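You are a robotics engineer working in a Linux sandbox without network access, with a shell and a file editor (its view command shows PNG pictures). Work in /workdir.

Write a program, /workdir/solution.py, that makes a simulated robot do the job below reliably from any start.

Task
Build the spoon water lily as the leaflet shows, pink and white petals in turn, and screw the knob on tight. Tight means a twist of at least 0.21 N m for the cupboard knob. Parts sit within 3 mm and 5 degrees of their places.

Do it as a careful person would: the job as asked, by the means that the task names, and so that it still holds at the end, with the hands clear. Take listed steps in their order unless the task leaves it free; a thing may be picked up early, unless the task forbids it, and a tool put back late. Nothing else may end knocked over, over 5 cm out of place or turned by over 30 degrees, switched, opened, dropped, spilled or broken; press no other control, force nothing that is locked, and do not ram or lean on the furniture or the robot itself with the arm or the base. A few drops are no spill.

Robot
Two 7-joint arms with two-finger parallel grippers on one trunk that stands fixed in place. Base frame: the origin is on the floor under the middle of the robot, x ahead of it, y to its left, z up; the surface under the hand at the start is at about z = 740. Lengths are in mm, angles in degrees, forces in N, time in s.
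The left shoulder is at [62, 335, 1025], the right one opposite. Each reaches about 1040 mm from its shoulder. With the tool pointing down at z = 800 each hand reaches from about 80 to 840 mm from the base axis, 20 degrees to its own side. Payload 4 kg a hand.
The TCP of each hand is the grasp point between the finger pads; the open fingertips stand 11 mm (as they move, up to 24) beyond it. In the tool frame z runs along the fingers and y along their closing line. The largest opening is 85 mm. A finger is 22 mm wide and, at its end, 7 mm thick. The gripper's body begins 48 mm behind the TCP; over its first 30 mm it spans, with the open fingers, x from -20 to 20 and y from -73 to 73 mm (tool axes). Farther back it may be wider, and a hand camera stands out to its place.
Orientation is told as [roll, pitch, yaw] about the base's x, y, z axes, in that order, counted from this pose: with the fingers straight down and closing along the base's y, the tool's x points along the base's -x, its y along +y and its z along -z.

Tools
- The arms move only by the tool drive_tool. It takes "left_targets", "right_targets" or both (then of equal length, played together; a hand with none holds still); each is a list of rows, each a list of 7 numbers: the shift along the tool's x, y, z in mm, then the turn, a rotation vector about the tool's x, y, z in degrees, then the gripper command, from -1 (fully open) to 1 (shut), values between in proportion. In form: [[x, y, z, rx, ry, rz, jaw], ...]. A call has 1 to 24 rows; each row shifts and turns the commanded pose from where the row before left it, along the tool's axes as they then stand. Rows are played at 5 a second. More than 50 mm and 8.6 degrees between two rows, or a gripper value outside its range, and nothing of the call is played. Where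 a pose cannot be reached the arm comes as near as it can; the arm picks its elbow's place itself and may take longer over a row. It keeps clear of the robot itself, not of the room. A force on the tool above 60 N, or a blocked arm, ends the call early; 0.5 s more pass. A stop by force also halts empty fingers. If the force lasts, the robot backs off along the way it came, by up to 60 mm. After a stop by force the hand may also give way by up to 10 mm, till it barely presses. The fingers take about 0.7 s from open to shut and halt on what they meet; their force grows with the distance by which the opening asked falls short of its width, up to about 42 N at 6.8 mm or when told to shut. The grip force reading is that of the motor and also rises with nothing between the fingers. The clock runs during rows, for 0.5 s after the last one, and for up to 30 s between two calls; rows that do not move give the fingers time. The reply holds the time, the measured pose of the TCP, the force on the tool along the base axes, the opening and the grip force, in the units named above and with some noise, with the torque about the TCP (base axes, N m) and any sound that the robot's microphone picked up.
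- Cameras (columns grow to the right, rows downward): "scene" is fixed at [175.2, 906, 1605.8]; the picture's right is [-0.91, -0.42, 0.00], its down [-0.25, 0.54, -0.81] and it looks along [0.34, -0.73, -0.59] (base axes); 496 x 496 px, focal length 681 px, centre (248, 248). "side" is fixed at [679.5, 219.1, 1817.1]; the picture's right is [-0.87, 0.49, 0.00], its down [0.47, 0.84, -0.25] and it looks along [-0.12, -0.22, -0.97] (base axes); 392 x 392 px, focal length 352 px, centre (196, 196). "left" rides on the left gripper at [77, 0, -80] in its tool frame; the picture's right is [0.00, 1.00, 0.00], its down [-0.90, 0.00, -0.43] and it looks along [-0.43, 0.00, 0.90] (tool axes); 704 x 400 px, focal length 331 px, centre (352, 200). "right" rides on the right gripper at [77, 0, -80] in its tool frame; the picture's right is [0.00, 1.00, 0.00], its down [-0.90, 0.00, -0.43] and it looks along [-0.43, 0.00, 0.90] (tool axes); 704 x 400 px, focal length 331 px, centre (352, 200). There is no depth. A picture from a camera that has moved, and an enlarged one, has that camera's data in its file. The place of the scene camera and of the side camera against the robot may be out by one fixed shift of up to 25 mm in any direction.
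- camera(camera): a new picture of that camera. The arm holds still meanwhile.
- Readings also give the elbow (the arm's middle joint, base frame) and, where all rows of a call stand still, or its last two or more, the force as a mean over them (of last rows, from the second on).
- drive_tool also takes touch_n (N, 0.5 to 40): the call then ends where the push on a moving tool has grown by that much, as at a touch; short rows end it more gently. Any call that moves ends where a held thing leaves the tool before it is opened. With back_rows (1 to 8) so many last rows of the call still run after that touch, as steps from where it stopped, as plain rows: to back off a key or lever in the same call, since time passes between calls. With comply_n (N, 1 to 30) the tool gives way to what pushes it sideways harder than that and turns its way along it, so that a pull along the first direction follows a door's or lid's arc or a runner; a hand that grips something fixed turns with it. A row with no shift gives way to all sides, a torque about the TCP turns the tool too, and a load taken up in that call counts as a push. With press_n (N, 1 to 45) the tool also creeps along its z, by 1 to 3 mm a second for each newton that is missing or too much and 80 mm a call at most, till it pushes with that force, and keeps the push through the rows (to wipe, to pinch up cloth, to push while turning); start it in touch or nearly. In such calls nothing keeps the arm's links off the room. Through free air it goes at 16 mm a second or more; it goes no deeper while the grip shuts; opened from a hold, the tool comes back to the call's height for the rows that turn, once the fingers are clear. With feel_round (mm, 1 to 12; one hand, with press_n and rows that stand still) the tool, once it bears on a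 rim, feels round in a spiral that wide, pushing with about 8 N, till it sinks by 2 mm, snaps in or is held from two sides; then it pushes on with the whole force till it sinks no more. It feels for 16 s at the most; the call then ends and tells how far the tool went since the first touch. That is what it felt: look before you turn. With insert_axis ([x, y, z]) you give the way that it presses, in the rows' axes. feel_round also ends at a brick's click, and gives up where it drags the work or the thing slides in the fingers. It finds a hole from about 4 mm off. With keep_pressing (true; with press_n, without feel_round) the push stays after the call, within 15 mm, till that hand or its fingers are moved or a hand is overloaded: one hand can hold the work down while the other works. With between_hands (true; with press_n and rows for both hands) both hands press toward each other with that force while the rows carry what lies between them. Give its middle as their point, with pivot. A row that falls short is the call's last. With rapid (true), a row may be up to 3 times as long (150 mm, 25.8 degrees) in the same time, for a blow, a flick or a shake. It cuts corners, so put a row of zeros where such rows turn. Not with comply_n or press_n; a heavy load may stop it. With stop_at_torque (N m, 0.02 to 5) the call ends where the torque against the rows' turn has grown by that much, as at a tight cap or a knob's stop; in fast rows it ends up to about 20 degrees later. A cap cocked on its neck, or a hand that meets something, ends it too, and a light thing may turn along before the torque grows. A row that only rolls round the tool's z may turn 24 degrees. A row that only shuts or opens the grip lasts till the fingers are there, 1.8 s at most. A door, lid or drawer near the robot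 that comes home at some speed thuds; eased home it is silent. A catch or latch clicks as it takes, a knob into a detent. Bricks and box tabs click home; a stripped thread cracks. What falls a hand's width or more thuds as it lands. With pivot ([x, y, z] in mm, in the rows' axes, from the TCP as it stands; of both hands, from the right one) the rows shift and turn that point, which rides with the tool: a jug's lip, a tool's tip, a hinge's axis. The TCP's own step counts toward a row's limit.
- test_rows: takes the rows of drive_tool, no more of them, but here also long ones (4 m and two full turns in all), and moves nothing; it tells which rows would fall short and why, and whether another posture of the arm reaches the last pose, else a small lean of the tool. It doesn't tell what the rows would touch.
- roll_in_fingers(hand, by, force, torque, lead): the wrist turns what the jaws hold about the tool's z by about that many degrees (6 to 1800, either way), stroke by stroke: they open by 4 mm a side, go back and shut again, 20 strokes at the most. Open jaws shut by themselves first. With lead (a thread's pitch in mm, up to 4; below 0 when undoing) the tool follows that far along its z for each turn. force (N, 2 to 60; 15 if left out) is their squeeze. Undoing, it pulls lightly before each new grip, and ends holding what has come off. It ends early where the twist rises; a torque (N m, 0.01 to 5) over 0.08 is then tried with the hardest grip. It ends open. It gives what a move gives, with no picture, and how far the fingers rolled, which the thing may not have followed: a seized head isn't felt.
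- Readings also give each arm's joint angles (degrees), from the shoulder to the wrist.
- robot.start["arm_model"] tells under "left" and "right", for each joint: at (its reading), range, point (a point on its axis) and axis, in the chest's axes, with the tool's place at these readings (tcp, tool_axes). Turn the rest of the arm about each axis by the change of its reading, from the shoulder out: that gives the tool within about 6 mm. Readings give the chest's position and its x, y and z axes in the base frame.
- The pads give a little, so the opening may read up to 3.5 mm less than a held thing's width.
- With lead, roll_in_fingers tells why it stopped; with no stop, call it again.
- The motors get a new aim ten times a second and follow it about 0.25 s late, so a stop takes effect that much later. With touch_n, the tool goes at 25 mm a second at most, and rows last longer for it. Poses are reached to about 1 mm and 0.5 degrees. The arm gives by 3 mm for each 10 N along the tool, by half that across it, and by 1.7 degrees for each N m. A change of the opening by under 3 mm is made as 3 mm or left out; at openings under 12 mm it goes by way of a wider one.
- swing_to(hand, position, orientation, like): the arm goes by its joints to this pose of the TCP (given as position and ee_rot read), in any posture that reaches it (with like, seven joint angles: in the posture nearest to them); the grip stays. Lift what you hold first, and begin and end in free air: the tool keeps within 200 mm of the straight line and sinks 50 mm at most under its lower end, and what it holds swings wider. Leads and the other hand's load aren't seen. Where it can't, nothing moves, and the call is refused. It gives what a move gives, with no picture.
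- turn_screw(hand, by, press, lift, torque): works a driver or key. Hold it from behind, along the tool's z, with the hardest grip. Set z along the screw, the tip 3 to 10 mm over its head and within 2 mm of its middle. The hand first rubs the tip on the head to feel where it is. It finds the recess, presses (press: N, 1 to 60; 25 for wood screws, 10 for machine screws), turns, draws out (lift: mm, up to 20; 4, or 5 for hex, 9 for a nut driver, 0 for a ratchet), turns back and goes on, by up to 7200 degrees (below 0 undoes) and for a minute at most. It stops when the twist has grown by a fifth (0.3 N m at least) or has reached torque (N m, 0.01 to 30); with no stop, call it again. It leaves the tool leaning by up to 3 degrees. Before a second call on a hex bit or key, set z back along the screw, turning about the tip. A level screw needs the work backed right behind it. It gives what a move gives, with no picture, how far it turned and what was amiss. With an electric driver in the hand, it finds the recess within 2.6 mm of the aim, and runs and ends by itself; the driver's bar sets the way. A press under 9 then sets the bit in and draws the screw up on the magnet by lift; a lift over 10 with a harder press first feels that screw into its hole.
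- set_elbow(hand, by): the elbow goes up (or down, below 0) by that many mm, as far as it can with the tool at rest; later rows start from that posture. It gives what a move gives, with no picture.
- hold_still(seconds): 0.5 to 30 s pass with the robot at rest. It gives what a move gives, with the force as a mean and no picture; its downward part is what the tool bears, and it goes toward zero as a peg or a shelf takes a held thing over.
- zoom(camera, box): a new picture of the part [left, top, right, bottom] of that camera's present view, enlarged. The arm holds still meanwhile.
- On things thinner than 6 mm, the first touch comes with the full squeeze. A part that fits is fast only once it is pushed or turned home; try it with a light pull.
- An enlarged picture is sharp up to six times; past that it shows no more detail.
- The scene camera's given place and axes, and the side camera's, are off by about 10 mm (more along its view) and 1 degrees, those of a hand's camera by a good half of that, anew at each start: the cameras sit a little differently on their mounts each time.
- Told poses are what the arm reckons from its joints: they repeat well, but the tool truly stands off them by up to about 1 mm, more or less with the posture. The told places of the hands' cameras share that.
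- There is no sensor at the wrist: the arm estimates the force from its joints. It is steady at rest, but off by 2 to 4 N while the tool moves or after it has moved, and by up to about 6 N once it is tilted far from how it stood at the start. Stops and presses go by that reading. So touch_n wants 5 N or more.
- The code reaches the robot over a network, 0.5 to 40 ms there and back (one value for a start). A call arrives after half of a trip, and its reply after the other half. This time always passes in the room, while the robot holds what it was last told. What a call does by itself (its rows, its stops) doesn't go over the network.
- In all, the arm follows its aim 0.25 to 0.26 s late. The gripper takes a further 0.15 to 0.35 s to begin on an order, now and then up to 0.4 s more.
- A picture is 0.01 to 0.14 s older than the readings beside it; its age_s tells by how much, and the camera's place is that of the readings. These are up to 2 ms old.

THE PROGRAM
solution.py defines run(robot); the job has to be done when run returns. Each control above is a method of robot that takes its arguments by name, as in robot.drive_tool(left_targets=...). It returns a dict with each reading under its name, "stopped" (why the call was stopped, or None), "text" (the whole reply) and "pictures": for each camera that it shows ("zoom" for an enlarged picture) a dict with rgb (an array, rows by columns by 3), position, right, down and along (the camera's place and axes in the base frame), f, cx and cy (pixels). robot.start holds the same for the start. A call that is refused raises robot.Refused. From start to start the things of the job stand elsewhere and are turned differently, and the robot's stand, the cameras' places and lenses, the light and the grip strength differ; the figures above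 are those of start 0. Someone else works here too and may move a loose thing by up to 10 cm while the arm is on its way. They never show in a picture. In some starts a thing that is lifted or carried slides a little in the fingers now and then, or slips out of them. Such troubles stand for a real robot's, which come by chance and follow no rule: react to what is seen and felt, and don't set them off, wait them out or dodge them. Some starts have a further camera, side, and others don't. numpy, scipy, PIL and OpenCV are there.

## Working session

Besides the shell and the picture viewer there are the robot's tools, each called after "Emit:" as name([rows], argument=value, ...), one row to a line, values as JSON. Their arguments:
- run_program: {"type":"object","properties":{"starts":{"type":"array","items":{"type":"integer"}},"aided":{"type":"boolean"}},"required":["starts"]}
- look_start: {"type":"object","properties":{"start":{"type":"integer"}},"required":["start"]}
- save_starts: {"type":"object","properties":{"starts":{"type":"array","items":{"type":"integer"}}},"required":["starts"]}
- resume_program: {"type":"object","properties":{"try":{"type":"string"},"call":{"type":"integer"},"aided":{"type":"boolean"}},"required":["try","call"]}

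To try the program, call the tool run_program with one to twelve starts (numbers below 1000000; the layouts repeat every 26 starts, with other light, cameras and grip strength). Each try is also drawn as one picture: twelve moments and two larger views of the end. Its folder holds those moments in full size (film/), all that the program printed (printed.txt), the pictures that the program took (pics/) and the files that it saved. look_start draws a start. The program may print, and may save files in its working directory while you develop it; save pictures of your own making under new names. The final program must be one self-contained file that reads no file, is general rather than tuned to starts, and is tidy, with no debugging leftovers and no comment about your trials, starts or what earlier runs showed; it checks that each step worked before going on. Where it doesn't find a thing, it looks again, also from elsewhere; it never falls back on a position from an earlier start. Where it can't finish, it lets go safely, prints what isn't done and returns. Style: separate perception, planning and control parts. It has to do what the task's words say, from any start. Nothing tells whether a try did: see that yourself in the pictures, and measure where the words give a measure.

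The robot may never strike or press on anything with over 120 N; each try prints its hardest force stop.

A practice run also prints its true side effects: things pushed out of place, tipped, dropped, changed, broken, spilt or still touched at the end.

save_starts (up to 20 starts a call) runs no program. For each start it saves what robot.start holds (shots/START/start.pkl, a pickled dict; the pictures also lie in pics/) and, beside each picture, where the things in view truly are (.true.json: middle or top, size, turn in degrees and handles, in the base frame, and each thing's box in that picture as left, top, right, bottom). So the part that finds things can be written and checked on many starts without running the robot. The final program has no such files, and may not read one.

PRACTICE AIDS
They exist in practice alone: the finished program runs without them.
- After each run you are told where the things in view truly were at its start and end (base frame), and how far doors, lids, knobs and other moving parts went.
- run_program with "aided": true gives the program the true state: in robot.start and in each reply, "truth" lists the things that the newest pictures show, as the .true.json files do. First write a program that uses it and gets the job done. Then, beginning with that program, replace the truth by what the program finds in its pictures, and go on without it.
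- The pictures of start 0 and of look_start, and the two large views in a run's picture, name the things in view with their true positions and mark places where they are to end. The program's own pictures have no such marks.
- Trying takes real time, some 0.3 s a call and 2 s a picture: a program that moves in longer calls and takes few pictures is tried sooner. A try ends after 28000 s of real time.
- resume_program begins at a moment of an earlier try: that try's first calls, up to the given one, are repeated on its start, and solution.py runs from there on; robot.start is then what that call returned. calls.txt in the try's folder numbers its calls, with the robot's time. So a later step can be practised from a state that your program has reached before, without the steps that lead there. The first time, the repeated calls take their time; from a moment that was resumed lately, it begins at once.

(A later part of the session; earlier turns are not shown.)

```bash
cd /workdir; cat src/f_plan.py
```

```text
# ======================================================================================
# Planning: room for the hand
# ======================================================================================

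def surface_points(piece, spacing):
    points = [piece.points]
    for a, b, c in piece.points[ConvexHull(piece.points).simplices]:
        count = int(np.linalg.norm([a - b, b - c, c - a], axis=1).max() / spacing) + 1
        u, v = np.nonzero(np.add.outer(range(count + 1), range(count + 1)) <= count)
        points.append(a + np.outer(u / count, b - a) + np.outer(v / count, c - a))
    points = np.vstack(points)
    return points[np.unique((points / spacing).round(), axis=0, return_index=True)[1]]


@functools.cache
def hand_points(opening, coarse=False):
    """Points all over the hand; they lie closest at the fingertips."""
    points = []
    for piece in fingers_solid(opening).pieces + HAND_BODY.pieces:
        spacing = 20.0 if coarse else np.interp(piece.middle[2], [-200, -40, 0], [10, 6, 2.5])
        points += [piece.points, surface_points(piece, spacing)]
    return np.vstack(points).astype(np.float32)


def forearm_points(joints):
    """Points under the forearm, for each set of joint places."""
    axis = np.linspace(joints[:, 3], joints[:, 5], 4, axis=1)
    return (axis[:, :, None] + corners([-30, 30], [-30, 30], [-40])).reshape(len(joints), -1, 3)


MAP = Grid(*ROOM, 1.0)


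@functools.lru_cache(maxsize=200)
def relief(kind, pose):
    """The height of a thing over the cells that it covers: a window of the map for each piece."""
    pose, windows = np.reshape(pose, (4, 4)), []
    for piece in SHAPES[kind].pieces:
        points = place(pose, piece.points)
        first, last = MAP.cells(points.min(0)), MAP.cells(points.max(0)) + 1
        cells = Grid(MAP.low + first, MAP.low + last, 1.0).points(0.0)
        planes = piece.planes @ inverse(pose)
        upward = np.where(np.abs(planes[:, 2]) < 1e-6, 1e-6, planes[:, 2])
        levels = -(cells @ planes[:, :3].T + planes[:, 3]) / upward
        top, bottom = levels[..., upward > 0].min(2), levels[..., upward < 0].max(2)
        windows.append((tuple(map(slice, first, last)), np.where(top > bottom, top - TABLE, 0)))
    return windows


class Heights:
    """How high things stand over each cell of the table. A hand that is clear of these heights
    can go straight up."""

    NONE, TIGHT, FAIR, ROOMY, WIDE = (0, -0.5), (1, 0.8), (3, 2.0), (7, 4.0), (30, 20.0)  # margins: aside, above
    CROWDING = ((ROOMY, 0.0), (FAIR, 0.4), (TIGHT, 1.2), (NONE, 8.0))

    def __init__(self, ground, things):
        self.top = cv2.resize(ground.heights, MAP.shape[::-1], interpolation=cv2.INTER_NEAREST)
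        for thing in things:
            for window, heights in relief(thing.kind, tuple(thing.pose.flat)):
                np.maximum(self.top[window], heights, out=self.top[window])
        self.grown = {}

    def with_margin(self, margin):
        if margin not in self.grown:
            sideways, upward = margin
            shape = cv2.MORPH_ELLIPSE if 1 < sideways < 5 else cv2.MORPH_RECT
            top = cv2.dilate(self.top, cv2.getStructuringElement(shape, (2 * sideways + 1,) * 2))
            self.grown[margin] = TABLE + np.where(top > 0, top + upward, 1.0)
        return self.grown[margin]

    def room(self):
        """How far each cell is from anything that stands on the table."""
        return cv2.distanceTransform((self.top == 0).astype(np.uint8), cv2.DIST_L2, 5)

    def clears(self, points, margin):
        """Whether all points along the last but one axis are free."""
        cells = MAP.cells(points)
        return (points[..., 2] > self.with_margin(margin)[cells[..., 0], cells[..., 1]]).all(-1)

    def crowding(self, tools, points):
        """For each tool pose: 0 with room to spare, more with less room, and inf with none."""
        costs = []
        for tool in np.asarray(tools, np.float32):
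            placed = points @ tool[:3, :3].T + tool[:3, 3]
            costs.append(next((cost for margin, cost in self.CROWDING if self.clears(placed, margin)), np.inf))
        return np.array(costs, float)


# ======================================================================================
# Planning: ways to hold the parts, and their seats
# ======================================================================================

@dataclass(eq=False)
class Grasp:
    tool: np.ndarray            # in the thing's frame
    width: float
    opening: float              # on the way in
    cost: float
    firm: bool = True           # good for building the part in
    axial: bool = False         # the fingers slide on along their own length, not from above

    def backed(self, tool, distance):
        return tool @ shift(0, 0, -distance) if self.axial else raised(tool, distance)


def pinch(point, width, pitch, past, roll=0.0):
    """Both tool poses that close along y with the fingertips some way past a point."""
    lean = shift(point) @ turn(X, roll) @ turn(Y, pitch)
    return [lean @ turn(Z, side) @ TOOL_DOWN @ shift(0, 0, past - fingertip(width)) for side in (0, 180)]


def spoon_grasps(spoon):
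    """By the stem for the slot; only to move a spoon, also askew, by the bend, the tang or the bowl."""
    width, (length, breadth) = spoon.width, spoon.bowl_size
    usual, opening, grasps = 0.85 * width - 1, width + 8, []
    for along, pitch, roll in itertools.product(usual + np.array([-2, 0, 1.5, 3.5, 6]), range(-60, 61, 5),
                                                (0, -15, 15, -30, 30)):
        firm = roll == 0 and -30 <= pitch <= 45
        if firm or (along == usual and pitch % 10 == 0):
            cost = abs(pitch - 5) / 50 + abs(along - usual) / 15 + abs(roll) / 12
            grasps += [Grasp(tool, width, opening, cost, firm)
                       for tool in pinch(place(spoon.stem, along * X), width, pitch, 3.5, roll)]
    for along, pitch, roll in itertools.product((-5, 0), range(-70, 61, 10), (0, -20, 20)):
        grasps += [Grasp(tool, width, opening, 0.4 + abs(pitch) / 100 + abs(roll) / 12, False)
                   for tool in pinch(place(spoon.stem, along * X), width, pitch, 5.0, roll)]
    for pitch in range(130, 300, 5):
        grasps += [Grasp(tool, width, opening, 0.5, False) for tool in pinch(8 * Z, width, pitch, 4.0)]
    pads = surface_points(Convex(corners([-11, 11], [-width, width], fingertip(width) - np.array([0, 40]))), 2.0)
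    grasps = [grasp for grasp in grasps if spoon.pieces[-1].distance(place(grasp.tool, pads)).min() > -0.3]
    for pitch in range(-45, 30, 10):
        grasps += [Grasp(tool, breadth, breadth + 8, 2.5 + abs(pitch + 15) / 30, False)
                   for tool in pinch(place(spoon.bowl, -0.06 * length * X), breadth, pitch, 5.0)]
    return grasps


def round_grasps(width, depth, turns, firm_lean=30):
    """Across a round part, with the lowest corner of the pads at about that depth."""
    grasps = []
    for angle, lean in itertools.product(turns, range(-40, 41, 10)):
        aside = np.clip(lean / 4, -6, 6)
        point = (depth + (11 - abs(aside)) * abs(np.sin(np.radians(lean)))) * Z
        tool = turn(Z, angle) @ pinch(point, width, lean, 0.0)[0] @ shift(aside, 0, 0)
        grasps.append(Grasp(tool, width, width + 12, abs(lean) / 40, abs(lean) <= firm_lean))
    return grasps


def tin_grasps():
    """By the sloping wall."""
    return [Grasp(turn(Z, angle) @ shift(50.4, 0, 9.0) @ turn(Y, 33.0) @ TOOL_DOWN @ turn(Z, side)
                  @ shift(0, 0, -fingertip(9)), 4.0, 12.0, 0.0, axial=True)
            for angle in range(0, 360, 18) for side in (-90, 90)]


@functools.cache
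def grasps_of(kind):
    if "spoon" in kind:
        return spoon_grasps(SHAPES[kind])
    around = range(0, 360, 30)
    return {"tin": tin_grasps,
            "large hub": lambda: round_grasps(30, 23, around, 20),
            "small hub": lambda: round_grasps(24, 29, around),
            "disc": lambda: round_grasps(52, 4.5, around, 20),
            "knob": lambda: round_grasps(31, 10, np.arange(22.5, 360, 45), 0),
            "stand": lambda: round_grasps(6, ROD_TOP - 60, around)}[kind]()


def firm_grasps(kind):
    return [grasp for grasp in grasps_of(kind) if grasp.firm]


def presses_on(thing):
    """Ways to set the shut fingers' tips on a spoon's bowl."""
    leans = np.vstack([np.zeros(3), *(ring(angle, 0, 8) for angle in (15, 30, 45, 58))])
    return [Grasp(inverse(thing.pose) @ shift(thing.centre + 3 * Z) @ turn(lean) @ turn(Z, yaw) @ TOOL_DOWN
                  @ shift(0, 0, -fingertip(0)), 0.0, 0.0, np.linalg.norm(lean) / 30, False)
            for yaw in heading(thing.pose[:, 0]) + np.arange(0, 360, 45) for lean in leans]


@dataclass(eq=False)
class Seat:
    """Where a part is to end; it comes straight down to there from some height."""
    pose: np.ndarray
    rise: float
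    entry: float = 0.0          # the height at which it begins to go in
    base: Thing = None          # the thing that takes it
    slot: int = None
    cost: float = 0.0


STEPS = (["stand"], ["tin"], ["large hub"], ["pink spoon", "white spoon"], ["small hub"], ["teaspoon"],
         ["disc"], ["knob"])
PARTS = sum(STEPS, [])
STACK = {"tin": 22.0, "large hub": 24.0, "small hub": 56.0, "disc": 89.7, "knob": 109.0}
KNOB_TRAVEL = 7.0
SLOT_DEPTHS = {"large hub": 16.0, "small hub": 14.3}


def slot_seat(hub, slot):
    depth = SLOT_DEPTHS[hub.kind]
    return Seat(hub.pose @ hub.solid.slots[slot] @ shift(0, 0, -depth), 40.0, depth, hub, slot)


def slot_of(spoon, hub):
    return int(np.argmin([np.linalg.norm((hub.pose @ slot - spoon.pose)[:3, 3]) for slot in hub.solid.slots]))


def seats_for(kind, world):
    """The places in the lily that may take a part now."""
    if "spoon" in kind:
        hub, = world.built(hub_for(kind))
        taken = {slot_of(spoon, hub): spoon.kind for spoon in world.lily
                 if "spoon" in spoon.kind and hub_for(spoon.kind) == hub.kind}
        return [slot_seat(hub, slot) for slot in range(len(hub.solid.slots)) if slot not in taken and (
            kind == "teaspoon" or all(((slot - other) % 2 == 0) == (kind == its) for other, its in taken.items()))]
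    stand, = world.built("stand")
    first = 0.0
    if kind == "small hub":
        hub, = world.built("large hub")
        first = heading((hub.pose @ hub.solid.slots[slot_of(world.built("white spoon")[0], hub)])[:, 0])
    entry = ROD_TOP - STACK[kind]
    return [Seat(shift(stand.pose[:3, 3] + STACK[kind] * Z) @ turn(Z, first + angle), entry + 12, entry, stand)
            for angle in range(0, 360, 30)]


# ======================================================================================
# Planning: which hand takes which part, and where it puts it
# ======================================================================================

PARKED = {"left": np.array([300.0, 380, 960]), "right": np.array([300.0, -380, 960])}


@dataclass
class Pick:
    hand: str
    thing: Thing
    grasp: Grasp
    seats: list                 # where the thing is wanted
    direct: bool                # or else it is first put down somewhere better
    cost: float
    pull: np.ndarray = None     # if given, the thing is not lifted but dragged by this much


class Planner:
    """Costs are small numbers for easy moves, and inf for what can't be done."""

    STEEPEST, DETOUR, DRAG = 64.0, 6.0, 4.0

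    def __init__(self, world, arms):
        self.world, self.arms = world, arms
        self.failures = {hand: [] for hand in arms}     # tool poses at which something went wrong

    def heights(self, *without):
        return Heights(self.world.ground, self.world.others(*without))

    def final_heights(self, *without):
        """The same, with the lily as large as it will be."""
        finished = [Thing("finished lily", thing.pose) for thing in self.world.things if thing.kind == "stand"]
        return Heights(self.world.ground, self.world.others(*without) + finished)

    def reach(self, hand, paths, heights):
        """Postures along short paths of the tool, and their strain."""
        arm = self.arms[hand]
        postures, strain = arm.postures_along(paths)
        joints = arm.forward(np.nan_to_num(postures[:, -1]))[1]
        ends = np.stack([joints[:, 5], np.asarray(paths)[:, -1, :3, 3]], 1)
        other = PARKED["left" if hand == "right" else "right"]
        free = (heights.clears(forearm_points(joints), Heights.WIDE)
                & (np.linalg.norm((ends - other)[..., :2], axis=2) > 230).all(1))
        return postures, np.where(free, strain, np.inf)

    def descents(self, tools, openings, rise, heights, rolls=(0,), hands=None):
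        """The cost, for each hand and tool pose, of coming straight down to it and rolling there."""
        tools, openings = np.asarray(tools), np.broadcast_to(openings, len(tools))
        costs = np.full((len(self.arms), len(tools)), np.inf)
        upright = np.flatnonzero(-tools[:, 2, 2] > np.cos(np.radians(self.STEEPEST)))
        paths = np.stack([shift(0, 0, rise) @ tools @ turn(Z, rolls[0])] + [tools @ turn(Z, roll) for roll in rolls], 1)
        for row, hand in enumerate(self.arms):
            if len(upright) and hand in (hands or self.arms):
                costs[row, upright] = self.reach(hand, paths[upright], heights)[1]
            for failure in self.failures[hand]:
                costs[row] += 2 * (np.linalg.norm((tools - failure) / [1, 1, 1, 40], axis=(1, 2)) < 0.4)
        for k in np.flatnonzero(np.isfinite(costs).any(0)):
            lean = angle_between(tools[k, :3, 2], -Z)
            costs[:, k] += heights.crowding(paths[k, 1:], hand_points(round(openings[k]))).max() + (lean / 70) ** 4
        return costs

    def pick_costs(self, thing, grasps, heights):
        """By hand and grasp."""
        pose = settled(thing.kind, thing.pose)
        tools, openings = [pose @ grasp.tool for grasp in grasps], [grasp.opening for grasp in grasps]
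        return self.descents(tools, openings, 35.0, heights) + [grasp.cost for grasp in grasps]

    def seat_costs(self, kind, grasps, seats, heights, hands=None):
        """By hand, grasp and seat."""
        tools = [seat.pose @ grasp.tool for grasp in grasps for seat in seats]
        openings = np.repeat([grasp.width for grasp in grasps], len(seats))
        rolls = (-45, 0, 45) if kind == "knob" and seats[0].base else (0,)
        costs = self.descents(tools, openings, seats[0].rise, heights, rolls, hands)
        return costs.reshape(len(self.arms), len(grasps), len(seats)) + [seat.cost for seat in seats]

    def best_seat(self, hand, load, width, seats):
        """The easiest of these seats for a thing as it is held, if it can be brought to any."""
        costs = self.seat_costs(load.kind, [Grasp(inverse(load.pose), width, width, 0.0)], seats, self.heights(), [hand])
        return seats[costs.min(0).argmin()] if np.isfinite(costs.min()) else None

    def pick_cost(self, hand, thing, grasp):
        return self.pick_costs(thing, [grasp], self.heights(thing))[list(self.arms).index(hand), 0]

    def lily_cost(self, stand, heights):
        """The cost of the hardest place for a petal, with the stand at this pose."""
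        if not heights.clears(place(stand, ring(112, 55)), Heights.FAIR):
            return np.inf
        hubs = [Thing("small hub", raised(stand, STACK["small hub"]) @ turn(Z, angle)) for angle in range(0, 360, 15)]
        grasps = firm_grasps("teaspoon")
        costs = self.seat_costs("teaspoon", grasps, [slot_seat(hub, 0) for hub in hubs], heights).min(0)
        return (costs.T + [grasp.cost for grasp in grasps]).min(1).max()

    def stand_pick(self, stand):
        """The next move to get the stand to where the hands can work all round it; None if it is there,
        or can't be brought there."""
        def base_along(pull):
            return place(stand.pose, ring(60, 2, 90)) + np.linspace(8 * unit(pull), pull, 8)[:, None]

        lasting = Heights(self.world.ground, [thing for thing in self.world.things if thing.kind not in PARTS])
        if self.lily_cost(stand.pose, lasting) < 3:
            return None
        pulls = [pull for pull in np.vstack([ring(length, 0, 12) for length in (25, 45, 70, 100)])
                 if pull[0] < 1 and lasting.clears(base_along(pull), Heights.TIGHT).all()]
        costs = [self.lily_cost(shift(pull) @ stand.pose, lasting) + np.linalg.norm(pull) / 60 for pull in pulls]
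        for pull in (pulls[k] for k in np.argsort(costs)[:6] if costs[k] < 4):
            swept = base_along(pull).reshape(-1, 3)
            blocking = [thing for thing in self.world.lying(*PARTS[1:])
                        if not Heights(self.world.ground, [thing]).clears(swept, Heights.FAIR)]
            pick = self.detour(blocking[0], []) if blocking else self.drag_by(stand, grasps_of("stand"), pull, 0.0)
            if pick:
                return pick
        return None

    def clearing_pick(self):
        """A way to move a part aside that the petals would hem in; or None."""
        for thing in self.world.lying(*PARTS):
            if np.linalg.norm(thing.middle - self.world.lily[0].middle) < 200:
                now, then = (self.pick_costs(thing, firm_grasps(thing.kind), heights(thing)).min()
                             for heights in (self.heights, self.final_heights))
                pick = (then > now + 0.8 or then > 3) and self.detour(thing, [])
                if pick:
                    return pick
        return None

    def next_pick(self, kinds, busy):
        """The best part of these kinds to take next, so that the later ones can be placed as well."""
        things = self.world.lying(*kinds)
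        grasps = firm_grasps(kinds[0])
        allowed = {kind: seats_for(kind, self.world) for kind in kinds}
        seats = list({(seat.slot if seat.slot is not None else seat): seat
                      for kind in kinds for seat in allowed[kind]}.values())
        placing = self.seat_costs(kinds[0], grasps, seats, self.heights())
        change = np.array([0.0 if hand == busy else 0.3 for hand in self.arms])[:, None]
        totals = np.array([(self.pick_costs(thing, grasps, self.heights(thing)) + change)[..., None] + placing
                           for thing in things])
        direct = totals.min((1, 2))
        costs = np.minimum(direct, np.minimum(placing.min((0, 1)), 100) + self.DETOUR)
        pairs = self.assignment(things, seats, allowed, costs)
        for row, column in sorted(pairs, key=lambda pair: costs[pair]):
            if direct[row, column] == costs[row, column]:
                hand, grasp = np.unravel_index(totals[row, ..., column].argmin(), placing.shape[:2])
                return Pick(list(self.arms)[hand], things[row], grasps[grasp], [seats[column]], True, costs[row, column])
            wanted = [seats[column]] if seats[column].slot is not None else seats
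            pick = self.detour(things[row], wanted)
            if pick:
                return pick
        return None

    @staticmethod
    def assignment(things, seats, allowed, costs):
        """Pairs of a part and a seat. Petals of two colours may begin at the even or the odd slots."""
        options = []
        for parity in (0, 1):
            fitting = np.array([[seat.slot is None or (
                seat.slot in [other.slot for other in allowed[thing.kind]]
                and (len(allowed) == 1 or (seat.slot % 2 == parity) == (thing.kind == "pink spoon")))
                for seat in seats] for thing in things])
            table = np.where(fitting, costs, 1e4)
            pairs = list(zip(*linear_sum_assignment(table)))
            options.append((sum(table[pair] for pair in pairs), [pair for pair in pairs if fitting[pair]]))
        return min(options)[1]

    def free_spots(self, radius, heights, count=4):
        """Bare places of the table that both hands reach well."""
        room = heights.room[::10, ::10]
        points = Grid(*ROOM, 10.0).points(TABLE) - [4.5, 4.5, 0]
        merit = np.minimum(room, radius + 60) - 0.2 * np.linalg.norm(points[..., :2] - [480, 0], axis=2)
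        merit[(room < radius + 10) | (self.world.ground.inset(points) < 130)] = -np.inf
        spots = []
        while len(spots) < count and np.isfinite(merit.max()):
            spots.append(points[np.unravel_index(merit.argmax(), merit.shape)])
            merit[np.linalg.norm(points - spots[-1], axis=2) < 110] = -np.inf
        return spots

    def rests(self, kind, pitches, grasps, wanted, moved):
        """Ways to put a part down, with what it then costs to bring it to a wanted seat by one of the grasps.
        Let go at any of the pitches, it comes to lie at the first one."""
        placing = np.zeros((len(self.arms), len(grasps)))
        if wanted:
            placing = self.seat_costs(kind, grasps, wanted, self.heights(moved)).min(2)
        useful = np.unique(np.argsort(placing + [grasp.cost for grasp in grasps], axis=1)[:, :12])
        heights, seats = self.final_heights(moved), []
        for spot, angle in itertools.product(self.free_spots(SHAPES[kind].radius, heights), range(0, 360, 45)):
            poses = [turn(Z, angle) @ turn(Y, pitch) for pitch in pitches]
            poses = [shift(*(spot - place(pose, SHAPES[kind].middle))[:2], -height_over_table(kind, pose)) @ pose
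                     for pose in poses]
            picking = self.pick_costs(Thing(kind, poses[0]), [grasps[k] for k in useful], heights)
            seats += [Seat(pose, 35.0, cost=(picking + placing[:, useful]).min() + abs(pitch - pitches[0]) / 20)
                      for pose, pitch in zip(poses, pitches)]
        return seats

    def resting_seats(self, kind, wanted, moved=None):
        """First the ways to lay a part down upright; then, for a spoon, upside down and ready to be turned over."""
        upright = self.rests(kind, (25, 5, 50, 72, 88) if "spoon" in kind else (0,), firm_grasps(kind), wanted, moved)
        yield upright
        if "spoon" in kind:
            from_behind = [grasp for grasp in grasps_of(kind) if (turn(Y, 193.5) @ grasp.tool)[2, 2] < -0.55]
            yield self.rests(kind, (193.5, 170, 215), from_behind, upright[3:80:5] + upright[4:80:5], moved)

    def detour(self, thing, wanted):
        """The best way to move a part that can't be brought to its seat as it lies; or None."""
        picking = self.pick_costs(thing, grasps_of(thing.kind), self.heights(thing))
        picks = self.relays(thing, picking, wanted)
        if "spoon" in thing.kind and (picking.min() > 1.5 or not picks):
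            picks += self.drags(thing)
        return min(picks, key=lambda pick: pick.cost, default=None)

    def relays(self, thing, picking, wanted):
        """For each hand the best way to take a part and put it down better."""
        grasps, heights, picks = grasps_of(thing.kind), self.heights(thing), []
        for rests in self.resting_seats(thing.kind, wanted, thing) if np.isfinite(picking.min()) else []:
            for row, hand in enumerate(self.arms):
                best = [k for k in np.argsort(picking[row]) if np.isfinite(picking[row, k])]
                for some in (best[first:first + 10] for first in range(0, len(best), 10)):
                    placing = self.seat_costs(thing.kind, [grasps[k] for k in some], rests, heights, [hand])
                    costs = picking[row, some] + placing[row].min(1)
                    if np.isfinite(costs.min()):
                        picks.append(Pick(hand, thing, grasps[some[costs.argmin()]], wanted, False, costs.min()))
                        break
            if picks:
                break
        return picks

    def drags(self, thing):
        """Ways to pull a spoon that is hemmed in over the table, to where it has more room."""
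        def merit(pull):
            cells = MAP.cells(thing.points + pull)
            return (min(room[cells[:, 0], cells[:, 1]].min(), 40) - 0.1 * np.linalg.norm(pull) - 0.05 * pull[0]
                    + 0.3 * min(self.world.ground.inset(thing.centre + pull) - 130, 0))

        room = self.final_heights(thing).room
        low = Heights(self.world.ground, self.world.others(thing, *self.world.lily[1:]))
        points = place(raised(settled(thing.kind, thing.pose), 3), thing.solid.points)
        pulls = [pull for pull in np.vstack([ring(length, 0, 16) for length in (30, 55, 80)])
                 if merit(pull) > merit(0 * pull) + 5
                 and low.clears(points + np.linspace(12 * unit(pull), pull, 12)[:, None], Heights.NONE).all()]
        picks = [self.drag_by(thing, presses_on(thing), pull, self.DRAG + (40 - merit(pull)) / 30)
                 for pull in sorted(pulls, key=merit)[-3:]]
        return [pick for pick in picks if pick]

    def drag_by(self, thing, grasps, pull, cost):
        """The best of these grasps for one pull; or None."""
        heights, tools = self.heights(thing), thing.pose @ np.array([grasp.tool for grasp in grasps])
        costs = np.max([self.descents(shift(share * pull) @ tools, grasps[0].opening, 35.0, heights)
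                        for share in (0, 0.5, 1)], axis=0) + [cost + grasp.cost for grasp in grasps]
        hand, grasp = np.unravel_index(costs.argmin(), costs.shape)
        if np.isfinite(costs.min()):
            return Pick(list(self.arms)[hand], thing, grasps[grasp], [], False, costs.min(), pull)
        return None
```

```bash
cd /workdir; cat src/g_hand.py src/i_job.py src/d_world.py; cat hooks.py ex16.py u3.py
```

```text
# ======================================================================================
# Control: one hand's moves, grip and camera
# ======================================================================================

class Setback(Exception):
    """A step has not worked; the job may go on after a new look."""


def expect(condition, otherwise):
    if not condition:
        raise Setback(otherwise)


class Hand:
    """One arm of the robot, as it last reported itself."""

    def __init__(self, robot, name, readings, ground):
        self.robot, self.name, self.readings = robot, name, readings
        self.arm = Arm(robot.start, name, ground)
        self.mount, self.side = CAMERA_MOUNT, np.sign(PARKED[name][1])
        self.jaw = 1 - 2 * min(self.opening / WIDEST, 1)
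        self.lens = robot.start["pictures"][name]

    def reading(self, what):
        return self.readings[f"{self.name}_{what}"]

    @property
    def pose(self):
        return pose_from_reading(self.reading("position"), self.reading("ee_rot"))

    @property
    def posture(self):
        return np.array(self.reading("joint angles"))

    @property
    def opening(self):
        return float(self.reading("width"))

    @property
    def force(self):
        return np.array(self.reading("force"))

    @property
    def twist(self):
        """The torque that the tool bears about its own axis."""
        return float(self.pose[:3, 2] @ self.reading("ft_torque"))

    @property
    def downward(self):
        """Straight down, in the tool's axes."""
        return (-self.pose[2, :3]).tolist()

    def call(self, control, **arguments):
        reply = getattr(self.robot, control)(**arguments)
        self.readings.update(reply)
        return reply

    def play(self, rows, **options):
        """Plays rows of six numbers with the present grip; returns why they were stopped, if so."""
        rows = [[*map(float, row), self.jaw] for row in rows]
        for first in range(0, len(rows), 24):
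            reply = self.call("drive_tool", **{f"{self.name}_targets": rows[first:first + 24]}, **options)
            if reply["stopped"]:
                return reply["stopped"]
        return None

    def line(self, target, pace=30.0, still=0, **options):
        """Moves the tool straight to a pose, by at most pace mm a row, then rests some rows."""
        way = inverse(self.pose) @ target
        count = int(max(np.linalg.norm(way[:3, 3]) / pace, np.linalg.norm(rotation_vector(way)) / 7)) + 1
        stations = [blend(np.eye(4), way, k / count) for k in range(count + 1)]
        steps = [inverse(a) @ b for a, b in zip(stations, stations[1:])]
        return self.play([[*step[:3, 3], *rotation_vector(step)] for step in steps] + [[0] * 6] * still, **options)

    def settle(self, target, point=(0, 0, 0), tolerance=0.4):
        """Corrects the tool's pose till a point that rides on it is where the target puts it."""
        for _ in range(5):
            miss = np.linalg.norm(place(self.pose, point) - place(target, point))
            if miss < tolerance and np.linalg.norm(rotation_vector(inverse(self.pose) @ target)) < 0.6:
                break
            self.line(blend(self.pose, target, 1.0 if miss > 2 else 0.75), pace=10, still=2)

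    def move(self, target, **options):
        """A straight move that should meet nothing."""
        if np.linalg.norm(target - self.pose) > 0.05:
            stopped = self.line(target, **options)
            expect(not stopped, f"a move was stopped: {stopped}")

    def swing(self, posture, target=None, halvings=3):
        """Goes by the joints to a posture, in shorter swings if need be."""
        target = self.arm.forward(posture[None])[0][0] if target is None else target
        position, orientation = reading_from_pose(target)
        try:
            stopped = self.call("swing_to", hand=self.name, position=position, orientation=orientation,
                                like=posture.tolist())["stopped"]
            expect(not stopped, f"a swing was stopped: {stopped}")
        except self.robot.Refused as refusal:
            expect(halvings, f"a swing was refused: {refusal}")
            self.swing((self.posture + posture) / 2, None, halvings - 1)
            self.swing(posture, target, halvings - 1)

    def rest(self, seconds=0.5):
        self.call("hold_still", seconds=seconds)

    def grip(self, opening):
        jaw = float(np.clip(1 - 2 * opening / WIDEST, -1, 1))
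        if jaw != self.jaw:
            self.jaw = jaw
            self.play([[0] * 6])

    def roll(self, **arguments):
        """Turns what is between the fingers stroke by stroke; returns why that stopped, if so."""
        stopped = self.call("roll_in_fingers", hand=self.name, **arguments)["stopped"]
        self.jaw = 1 - 2 * self.opening / WIDEST
        return stopped

    def view_from(self, picture, tool=None):
        return View(picture, self.pose if tool is None else tool, self.mount, fingers_solid(round(self.opening)))

    def look(self, points=None, margin=6.0):
        """A picture of the hand's camera, enlarged on the given points with a margin in mm."""
        self.rest()
        whole = self.view_from(self.lens)
        if points is not None:
            pixels = np.clip(whole.project(points), 0, whole.size)
            span = np.ptp(pixels, axis=0) + 2 * margin * whole.scale_at(np.mean(points, axis=0))
            size = whole.size * max((span / whole.size).max(), 1 / 6)
            if size[0] < 0.9 * whole.size[0]:
                first = np.clip((pixels.min(0) + pixels.max(0) - size) / 2, 0, whole.size - size)
                box = [*first.tolist(), *(first + size).tolist()]
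                return self.view_from(self.robot.zoom(camera=self.name, box=box)["pictures"]["zoom"])
        return self.view_from(self.robot.camera(camera=self.name)["pictures"][self.name])

    def look_sharply(self):
        """The whole picture of the hand's camera, put together from enlarged quarters."""
        self.rest()
        picture = self.robot.camera(camera=self.name)["pictures"][self.name]
        height, width = np.array(picture["rgb"].shape[:2]) // 2
        boxes = [np.array([left, top, left + width, top + height]).tolist() for top in (0, height) for left in (0, width)]
        tiles = [self.robot.zoom(camera=self.name, box=box)["pictures"]["zoom"] for box in boxes]
        return self.view_from(sharpened(picture, tiles))


# ======================================================================================
# The job
# ======================================================================================

class GiveUp(Exception):
    """The job can't be finished."""


class Job(Handler):
    """The leaflet's steps in their order."""

    PATIENCE = 14               # moves and tries for one part
    VANTAGES = [np.array([x, y, TABLE]) for y in (-450, -150, 150, 450) for x in (400, 720)]

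    def lacking(self, kinds):
        return [kind for kind in kinds if len(self.world.built(kind)) < LOOKS[kind].count]

    def next_kinds(self):
        return next(filter(None, map(self.lacking, STEPS)), [])

    def do(self):
        while self.next_kinds():
            self.persist(self.advance)
        if self.twist < self.TIGHT:
            raise GiveUp("the knob does not get tight")

    def persist(self, step):
        """Repeats a step till it tells that it has worked."""
        for _ in range(self.PATIENCE):
            try:
                if step():
                    return
            except Setback as setback:
                print(f"Trying again: {setback}.")
                self.recover()
        raise GiveUp("a step keeps failing")

    def recover(self):
        self.hand.rest(1.0)
        if self.aim is not None:
            self.planner.failures[self.hand.name].append(self.aim)
            self.aim = None
        if self.world.held and not self.is_holding():
            self.lost_at = place(self.hand.pose, self.world.held.centre) * [1, 1, 0] + (TABLE + 10) * Z
            self.world.held = None

    def advance(self):
        """One move toward the next part's being built in; returns whether it is."""
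        world = self.world
        if self.next_kinds() == ["tin"] and self.planner.stand_pick(world.crown):
            world.loose.append(world.lily.pop())
        kinds = self.next_kinds()
        if world.held:
            return self.deliver(seats_for(world.held.kind, world) if world.held.kind in kinds else [])
        self.find(kinds)
        pick = self.planner.stand_pick(world.lying("stand")[0]) if kinds == ["stand"] else self.choose_pick(kinds)
        if not pick:
            world.lily.append(world.lying("stand")[0])
            world.loose.remove(world.crown)
            return True
        if pick.pull is not None:
            self.drag(pick)
            return False
        self.take(pick)
        self.firm &= pick.direct
        return self.deliver(pick.seats)

    def deliver(self, wanted):
        """Builds the held part in, or else puts it down at a better place."""
        if wanted and self.firm and self.build_in(wanted):
            return True
        self.put_down(wanted)
        return False

    def choose_pick(self, kinds):
        pick = ((self.world.built("large hub") and self.planner.clearing_pick())
                or self.planner.next_pick(kinds, self.hand.name))
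        if not pick:
            self.lose(self.world.lying(*kinds)[0], "can't be taken as it seems to lie")
        return pick

    def find(self, kinds):
        """Looks for what has been lost, and makes sure that all parts of these kinds are known."""
        def lacks(some):
            return sorted(set(some) & set(self.world.missing()))

        if self.world.ground.edges is None:
            self.survey()
        if self.lost_at is not None:
            for point in [self.lost_at, *(self.lost_at + ring(130, 0, 4))]:
                if lacks(PARTS):
                    self.look_over(point)
            self.lost_at = None
        for point in self.world.ground.unknown_places()[:4] + self.VANTAGES:
            if lacks(kinds):
                self.look_over(point, 340.0)
        if lacks(kinds):
            self.survey()
        if lacks(kinds):
            raise GiveUp(f"a {lacks(kinds)[0]} is nowhere to be seen")

    def withdraw(self):
        """Puts down what the hand holds, and clears the table; returns whether that is done."""
        if self.world.held:
            self.put_down([])
        self.park()
        return True


def run(robot):
    job = Job(robot)
    try:
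        job.do()
        print(f"The lily is built, and its knob is tightened with about {job.twist:.2f} N m.")
    except GiveUp as reason:
        print(f"Stopped: {reason}. Not built in: {', '.join(job.lacking(PARTS)) or 'nothing'}.")
    try:
        job.persist(job.withdraw)
    except GiveUp:
        print("The hand could not be brought to its side.")


# ======================================================================================
# Perception: what is known of the table
# ======================================================================================

class World:
    """The loose things, the lily as far as it is built, and what else stands in the way."""

    def __init__(self):
        self.fixed, self.loose, self.lily, self.ground = [], [], [], Ground()
        self.held = None        # the thing in the fingers, in the tool's frame

    @property
    def things(self):
        return self.fixed + self.loose + self.lily

    @property
    def crown(self):
        """The topmost of the parts on the rod."""
        return [thing for thing in self.lily if "spoon" not in thing.kind][-1]

    def others(self, *things):
        return [thing for thing in self.things if thing not in things]

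    def lying(self, *kinds):
        return [thing for thing in self.loose if thing.kind in kinds]

    def built(self, *kinds):
        return [thing for thing in self.lily if thing.kind in kinds]

    def missing(self):
        known = [thing.kind for thing in [*self.things, self.held] if thing]
        return [kind for kind, looks in LOOKS.items() if known.count(kind) < looks.count]

    def survey(self, views):
        """Takes in views that cover the whole table."""
        self.fixed = find_leaflet(views) or self.fixed
        self.review(views)
        self.ground.measure(views, self.things)

    def review(self, views):
        """Follows the things in new views: forgets those that have left, and adds those newly seen."""
        if self.lily and self.seen_at(self.crown, views) is None:
            self.follow_lily(views)
        for thing in list(self.loose):
            pose = self.seen_at(thing, views)
            if pose is None:
                self.loose.remove(thing)
            elif gap_between(thing, pose) > 4:
                thing.pose = settled(thing.kind, pose)
        kinds = self.missing()
        if kinds:
            found = [sighting for view in views for sighting in sightings(view, kinds, self.things)]
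            for thing in merged(found, views, self.things):
                self.loose.append(thing)
                self.ground.explain(thing)

    def seen_at(self, thing, views):
        """A thing's pose as far as the views tell, or None if it is no longer at its place."""
        others = as_obstacles(self.others(thing))
        views = [view for view in views if view.shows(thing.points, others).mean() > 0.8]
        if not views:
            return thing.pose
        fit = fit_solid(thing.solid, thing.pose, views, lying_slack(thing.kind, 1.5), (2, 1.2, 0.9), others, 2.0)
        return fit.pose if fit.score > 0.4 and gap_between(thing, fit.pose) < 7 else None

    def follow_lily(self, views, load=()):
        """Looks for the lily round its last place; returns whether it is found."""
        crown = self.crown
        spots = [spot for spot, _ in TopView(views, crown.centre[2]).spot(crown.kind)
                 if np.linalg.norm(spot - crown.centre) < 140]
        guesses = [shift(spot - crown.centre) @ crown.pose @ turn(Z, angle - LOOKS[crown.kind].turns[-1] / 2)
                   for spot in spots[:3] for angle in LOOKS[crown.kind].turns]
        fit = best_fit(crown.solid, [crown.pose, *guesses], views, lying_slack(crown.kind, 4), (5, 2, 1.2, 0.8),
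                       [*as_obstacles(self.others(*self.lily)), *load])
        if fit.score > FOUND:
            self.move_lily(crown, fit.pose)
        return fit.score > FOUND

    def move_lily(self, part, pose):
        """The lily follows one of its parts to a new place; a hub's petals also turn with it."""
        turned = pose @ inverse(part.pose)
        moved = shift((pose - part.pose)[:3, 3])
        for thing in self.lily:
            rides = thing is part or ("spoon" in thing.kind and hub_for(thing.kind) == part.kind)
            thing.pose = (turned if rides else moved) @ thing.pose
import pickle,time,os,traceback,builtins,zlib,base64
_S=pickle.loads(zlib.decompress(base64.b64decode(_RESUME))) if _RESUME else None
np.set_printoptions(precision=2,suppress=True,linewidth=200)
_STOP=10**9
_LOG=open('log.txt','w'); _T={'calls':_S['calls'] if _S else 0,'job':None,'n':0,'fit':None}
def _log(*a):
    j=_T['job']; builtins.print(f"[{_T['calls']} {j.hand.readings['time_s'] if j else 0:.0f}s]",*a,file=_LOG,flush=True)
def print(*a): _log('PRINT',*a); builtins.print(f"[{_T['calls']}]",*[str(x)[:110] for x in a])
def _pd(p): return f"{p[:3,3].round(1)} yaw{heading(p[:,0]):.1f} tilt{tilt_of(p):.1f}"
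class _Robot:
    def __init__(s,r):
        s._r=r; s.start=dict(r.start); s.Refused=r.Refused
        if _S: s.start.update(arm_model=_S['start']['arm_model'],pictures={n:{**p,'rgb':np.zeros((400,704,3),np.uint8)} for n,p in _S['start']['pictures'].items()}); s.start={**_S['start'],**s.start}; s.start.update(r.hold_still(seconds=0.5) if 'left_position' not in r.start else {}) 
        _T['start']={**{k:v for k,v in s.start.items() if k not in('pictures','truth')},'pictures':{n:{a:b for a,b in p.items() if a!='rgb'} for n,p in s.start['pictures'].items() if n in('left','right')}}
    def __getattr__(s,n):
        def f(**k):
            try: r=getattr(s._r,n)(**k)
            except s.Refused as e:
                h=_T['job'].hand; _log('   REFUSED',n,e,'from',h.posture,h.pose[:3,3],{a:np.array(b) for a,b in k.items() if a in('like','position','orientation')},'other',[(o.posture,o.pose[:3,3]) for o in _T['job'].hands.values() if o is not h]); raise
            _T['calls']+=1
            hp=r.get('hardest press of base, trunk or arm so far',_T.get('hp'))
            if hp!=_T.get('hp'):
                _T['hp']=hp; print('PRESS',hp,n); _log('   PRESS',hp,n,{a:np.array(b) for a,b in k.items() if a in('like','position','orientation')},'before',_T.get('last'),'now',[(r.get(h+'_joint angles'),r.get(h+'_position'),r.get(h+'_elbow')) for h in('left','right')])
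            _T['last']=[(r.get(h+'_joint angles'),r.get(h+'_position')) for h in('left','right')]
            if _T['calls']>_STOP: raise SystemExit
            if r.get('stopped') or 'sound' in str(list(r)) or n=='roll_in_fingers' or 'feel_round' in k:
                h=_T['job'].hand.name; _log('   call',n,{a:b for a,b in k.items() if a in('touch_n','press_n','feel_round','stop_at_torque')},'stopped:',str(r.get('stopped')).replace('the force on the tool changed by as much as was asked','touch').split('; the commanded')[0],{a:b for a,b in r.items() if not a.startswith(('left','right','chest')) and not a.startswith(('stopped','hardest')) and a not in('text','pictures','time_s','truth')},r.get(h+'_position'),r.get(h+'_force'),r.get(h+'_width'),r.get(h+'_ft_torque'))
            return r
        return f
def _draw(view,solid,pose,tag):
    img=view.rgb[:,:,::-1].copy(); l,d,o,t=solid.visible_edges(place(inverse(pose),view.eye),1.5); P=place(pose,l)
    for u in view.project(P[view.shows(P)]): cv2.circle(img,(int(u[0]*16),int(u[1]*16)),10,(0,255,0),-1,cv2.LINE_AA,4)
    os.makedirs('fit',exist_ok=True); cv2.imwrite(f"fit_{_T['calls']:04d}_{tag}.jpg",img,[1,80])
_fs,_bf=fit_solid,best_fit
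def fit_solid(solid,pose,views,*a,**k):
    f=_fs(solid,pose,views,*a,**k); _T['fit']=(solid,views[-1],f); return f
def best_fit(solid,poses,views,*a,**k):
    f=_bf(solid,poses,views,*a,**k); _T['fit']=(solid,views[-1],f); return f
def _wrap(cls,name,before=None,after=None,pic=False):
    old=getattr(cls,name)
    def f(s,*a,**k):
        b=before(s,*a,**k) if before else None; t=time.process_time()
        try: r=old(s,*a,**k)
        except Setback:
            if pic and _T['fit']: so,v,ft=_T['fit']; _draw(v,so,ft.pose,name+'_FAIL'); _log('  ',name,'FAIL score %.2f n%d'%(ft.score,ft.count),_pd(ft.pose))
            raise
        sc=''
        if pic: so,v,ft=_T['fit']; sc='score %.2f n%d'%(ft.score,ft.count); _draw(v,so,ft.pose,name)
        if after: _log('  ',name,after(s,b,r,*a,**k),sc,'cpu%.0f'%(time.process_time()-t) if time.process_time()-t>3 else '')
        return r
    setattr(cls,name,f)
def _dd(a,b): d=inverse(a)@b; return f"d={d[:3,3]} r={rotation_vector(d).round(1)}"
def _gd(g,T): u=-g.tool[:3,2]; return 'pitch%.0f roll%.0f w%.0f lean%.0f'%(np.degrees(np.arctan2(u[0],u[2])),np.degrees(np.arcsin(u[1])),g.width,angle_between(T[:3,2],-Z))
def _state(j):
    w=j.world; pickle.dump({'fixed':[(t.kind,t.pose,t.score) for t in w.fixed],'loose':[(t.kind,t.pose,t.score) for t in w.loose],'lily':[(t.kind,t.pose,t.score) for t in w.lily],'H':w.ground.heights.astype(np.int16),'E':w.ground.edges,'mounts':{n:h.mount for n,h in j.hands.items()},'hand':j.hand.name,'start':_T['start']},open(f"state_{_T['calls']:04d}.pkl",'wb'))
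_wrap(Job,'reach_for',lambda s,p:(_log('TAKE',p.hand,p.thing.kind,_pd(p.thing.pose),_gd(p.grasp,p.thing.pose@p.grasp.tool),'direct' if p.direct else 'DRAG' if p.pull is not None else 'RELAY' if p.seats else 'CLEAR','slot',p.seats[0].slot if p.seats else None,'cost %.1f'%p.cost),_state(s)))
_wrap(Job,'take',None,lambda s,b,r,p:f'width {s.hand.opening}')
_wrap(Job,'drag',None,lambda s,b,r,p:f'pull {p.pull}')
_wrap(Job,'lose',lambda s,t,why:_log('   LOSE',t.kind,_pd(t.pose),'opening',s.hand.opening))
_wrap(Job,'let_go',lambda s,r:s.hand.pose@s.world.held.pose,lambda s,b,r,*a:_pd(b))
_wrap(Job,'recover',lambda s:(_state(s),_log('   at',s.hand.name,s.hand.posture.round(),s.hand.pose[:3,3].round(),'open',s.hand.opening)))
_rv=World.review
def _review(w,views):
    old=list(w.loose); P={t:t.pose for t in old}; _rv(w,views)
    ch=[f'-{t.kind} {_pd(t.pose)}' for t in old if t not in w.loose]+[f'+{t.kind} {_pd(t.pose)} s{t.score:.2f}' for t in w.loose if t not in old]+[f'~{t.kind} {_dd(P[t],t.pose)}' for t in w.loose if t in old and t.pose is not P[t]]
    if ch and len(views)<6: _log('   review','; '.join(ch))
World.review=_review
_wrap(Job,'close_in',lambda s,t,g:t.pose,lambda s,b,r,t,g:_dd(b,t.pose),True)
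_wrap(Job,'check_hold',lambda s:(s.world.held.pose,s.firm),lambda s,b,r:_dd(b[0],s.world.held.pose)+(' UNFIRM' if b[1] and not s.firm else ''),True)
_wrap(Job,'measure_base',lambda s,t,*a:t.pose,lambda s,b,r,t,*a:_dd(b,t.pose),True)
_wrap(Job,'insert',None,lambda s,b,r,seat:'slot %s lean %.0f '%(r.slot,angle_between(s.hand.pose[:3,2],-Z))+_dd(r.pose,s.hand.pose@s.world.held.pose)+f' F={s.hand.force}')
_wrap(Job,'confirm',None,lambda s,b,r,t,seat:_dd(seat.pose,_T['fit'][2].pose),True)
_wrap(Job,'calibrate_on',None,lambda s,b,r,t:f'{t.kind} {_pd(t.pose)} {r} {_dd(CAMERA_MOUNT,s.hand.mount)} miss {_T.get("miss")}')
_fm=fit_mount
def fit_mount(m): r=_fm(m); _T['miss']=(len(m),round(r[1],2)); return r
_wrap(Job,'survey',None,lambda s,b,r:f'missing {s.world.missing()}')
_wrap(Job,'look_over',None,lambda s,b,r,p,*a:f'{p.round()} {s.world.missing()}')
_wrap(Job,'tighten',lambda s:s.hand.pose,lambda s,b,r:f'{r:.3f} {_dd(b,s.hand.pose)}')
_wrap(Job,'find_lily',lambda s:s.world.crown.pose,lambda s,b,r:_dd(b,s.world.crown.pose),True)
_init=Job.__init__
def _i(s,r):
    _init(s,r); _T['job']=s
    if _S:
        w=s.world; w.fixed,w.loose,w.lily=([Thing(*t) for t in _S[k]] for k in('fixed','loose','lily')); w.ground.heights=_S['H'].astype(np.float32); w.ground.edges=_S['E']; w.ground.walls=_S['E'][_S['E'][:,2]<-450]
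        for n,h in s.hands.items(): h.mount=_S['mounts'][n]
        s.hand=s.hands[_S['hand']]
Job.__init__=_i
_run=run
def run(robot):
    try: _run(_Robot(robot))
    except Exception: _log(traceback.format_exc()); raise
    finally: _state(_T['job']); _log('END cpu %.0f'%time.process_time())
STEPS=(["stand"],["tin"],["large hub"],["small hub"],["disc"],["knob"])
_sf=seats_for
def seats_for(kind,world):
    if kind!='small hub': return _sf(kind,world)
    stand,=world.built('stand'); entry=ROD_TOP-STACK[kind]
    return [Seat(shift(stand.pose[:3,3]+STACK[kind]*Z)@turn(Z,a),entry+12,entry,stand) for a in range(0,360,30)]
Planner.clearing_pick=lambda s:None
def _tighten(self):
    hand=self.hand; R=[]
    def step(tag,d=1.5):
        hand.play([[0,0,0,0,0,d]]+[[0]*6]*3); R.append((tag,hand.twist,hand.opening,hand.reading('grip_force'),*hand.force,*hand.reading('ft_torque'),*hand.pose[:3,3],*hand.posture))
    def pic(n): cv2.imwrite(f'k_{n}.jpg',hand.look().rgb[:,:,::-1])
    _state(self)
    for _ in range(8): step(0)
    hand.grip(0); pic(0)
    for _ in range(26): step(1)
    pic(1); hand.grip(self.grasp.opening)
    for _ in range(6): step(2)
    pickle.dump(R,open('twist.pkl','wb')); return 0.3
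Job.tighten=_tighten
Job.confirm=(lambda old: lambda s,t,seat: s.world.lily.append(t) if t.kind=='knob' else old(s,t,seat))(Job.confirm)
import pickle,numpy as np,sys,cv2
np.set_printoptions(precision=2,suppress=True,linewidth=250)
for d in sys.argv[1:]:
    R=np.array(pickle.load(open(d+'/twist.pkl','rb'))); f=R[R[:,0]==0,1]; g=R[R[:,0]==1]
    print(d,'post',R[8,-7:].round(),'z',R[8,12]); print(' free',f,'after',R[R[:,0]==2,1]); print(' tw  ',f.mean()-g[:,1]); print(' open',g[:,2]); print(' gf',g[0,3],'F',g[::5,4:7].round(1).tolist()); print(' z',g[::3,12])
```

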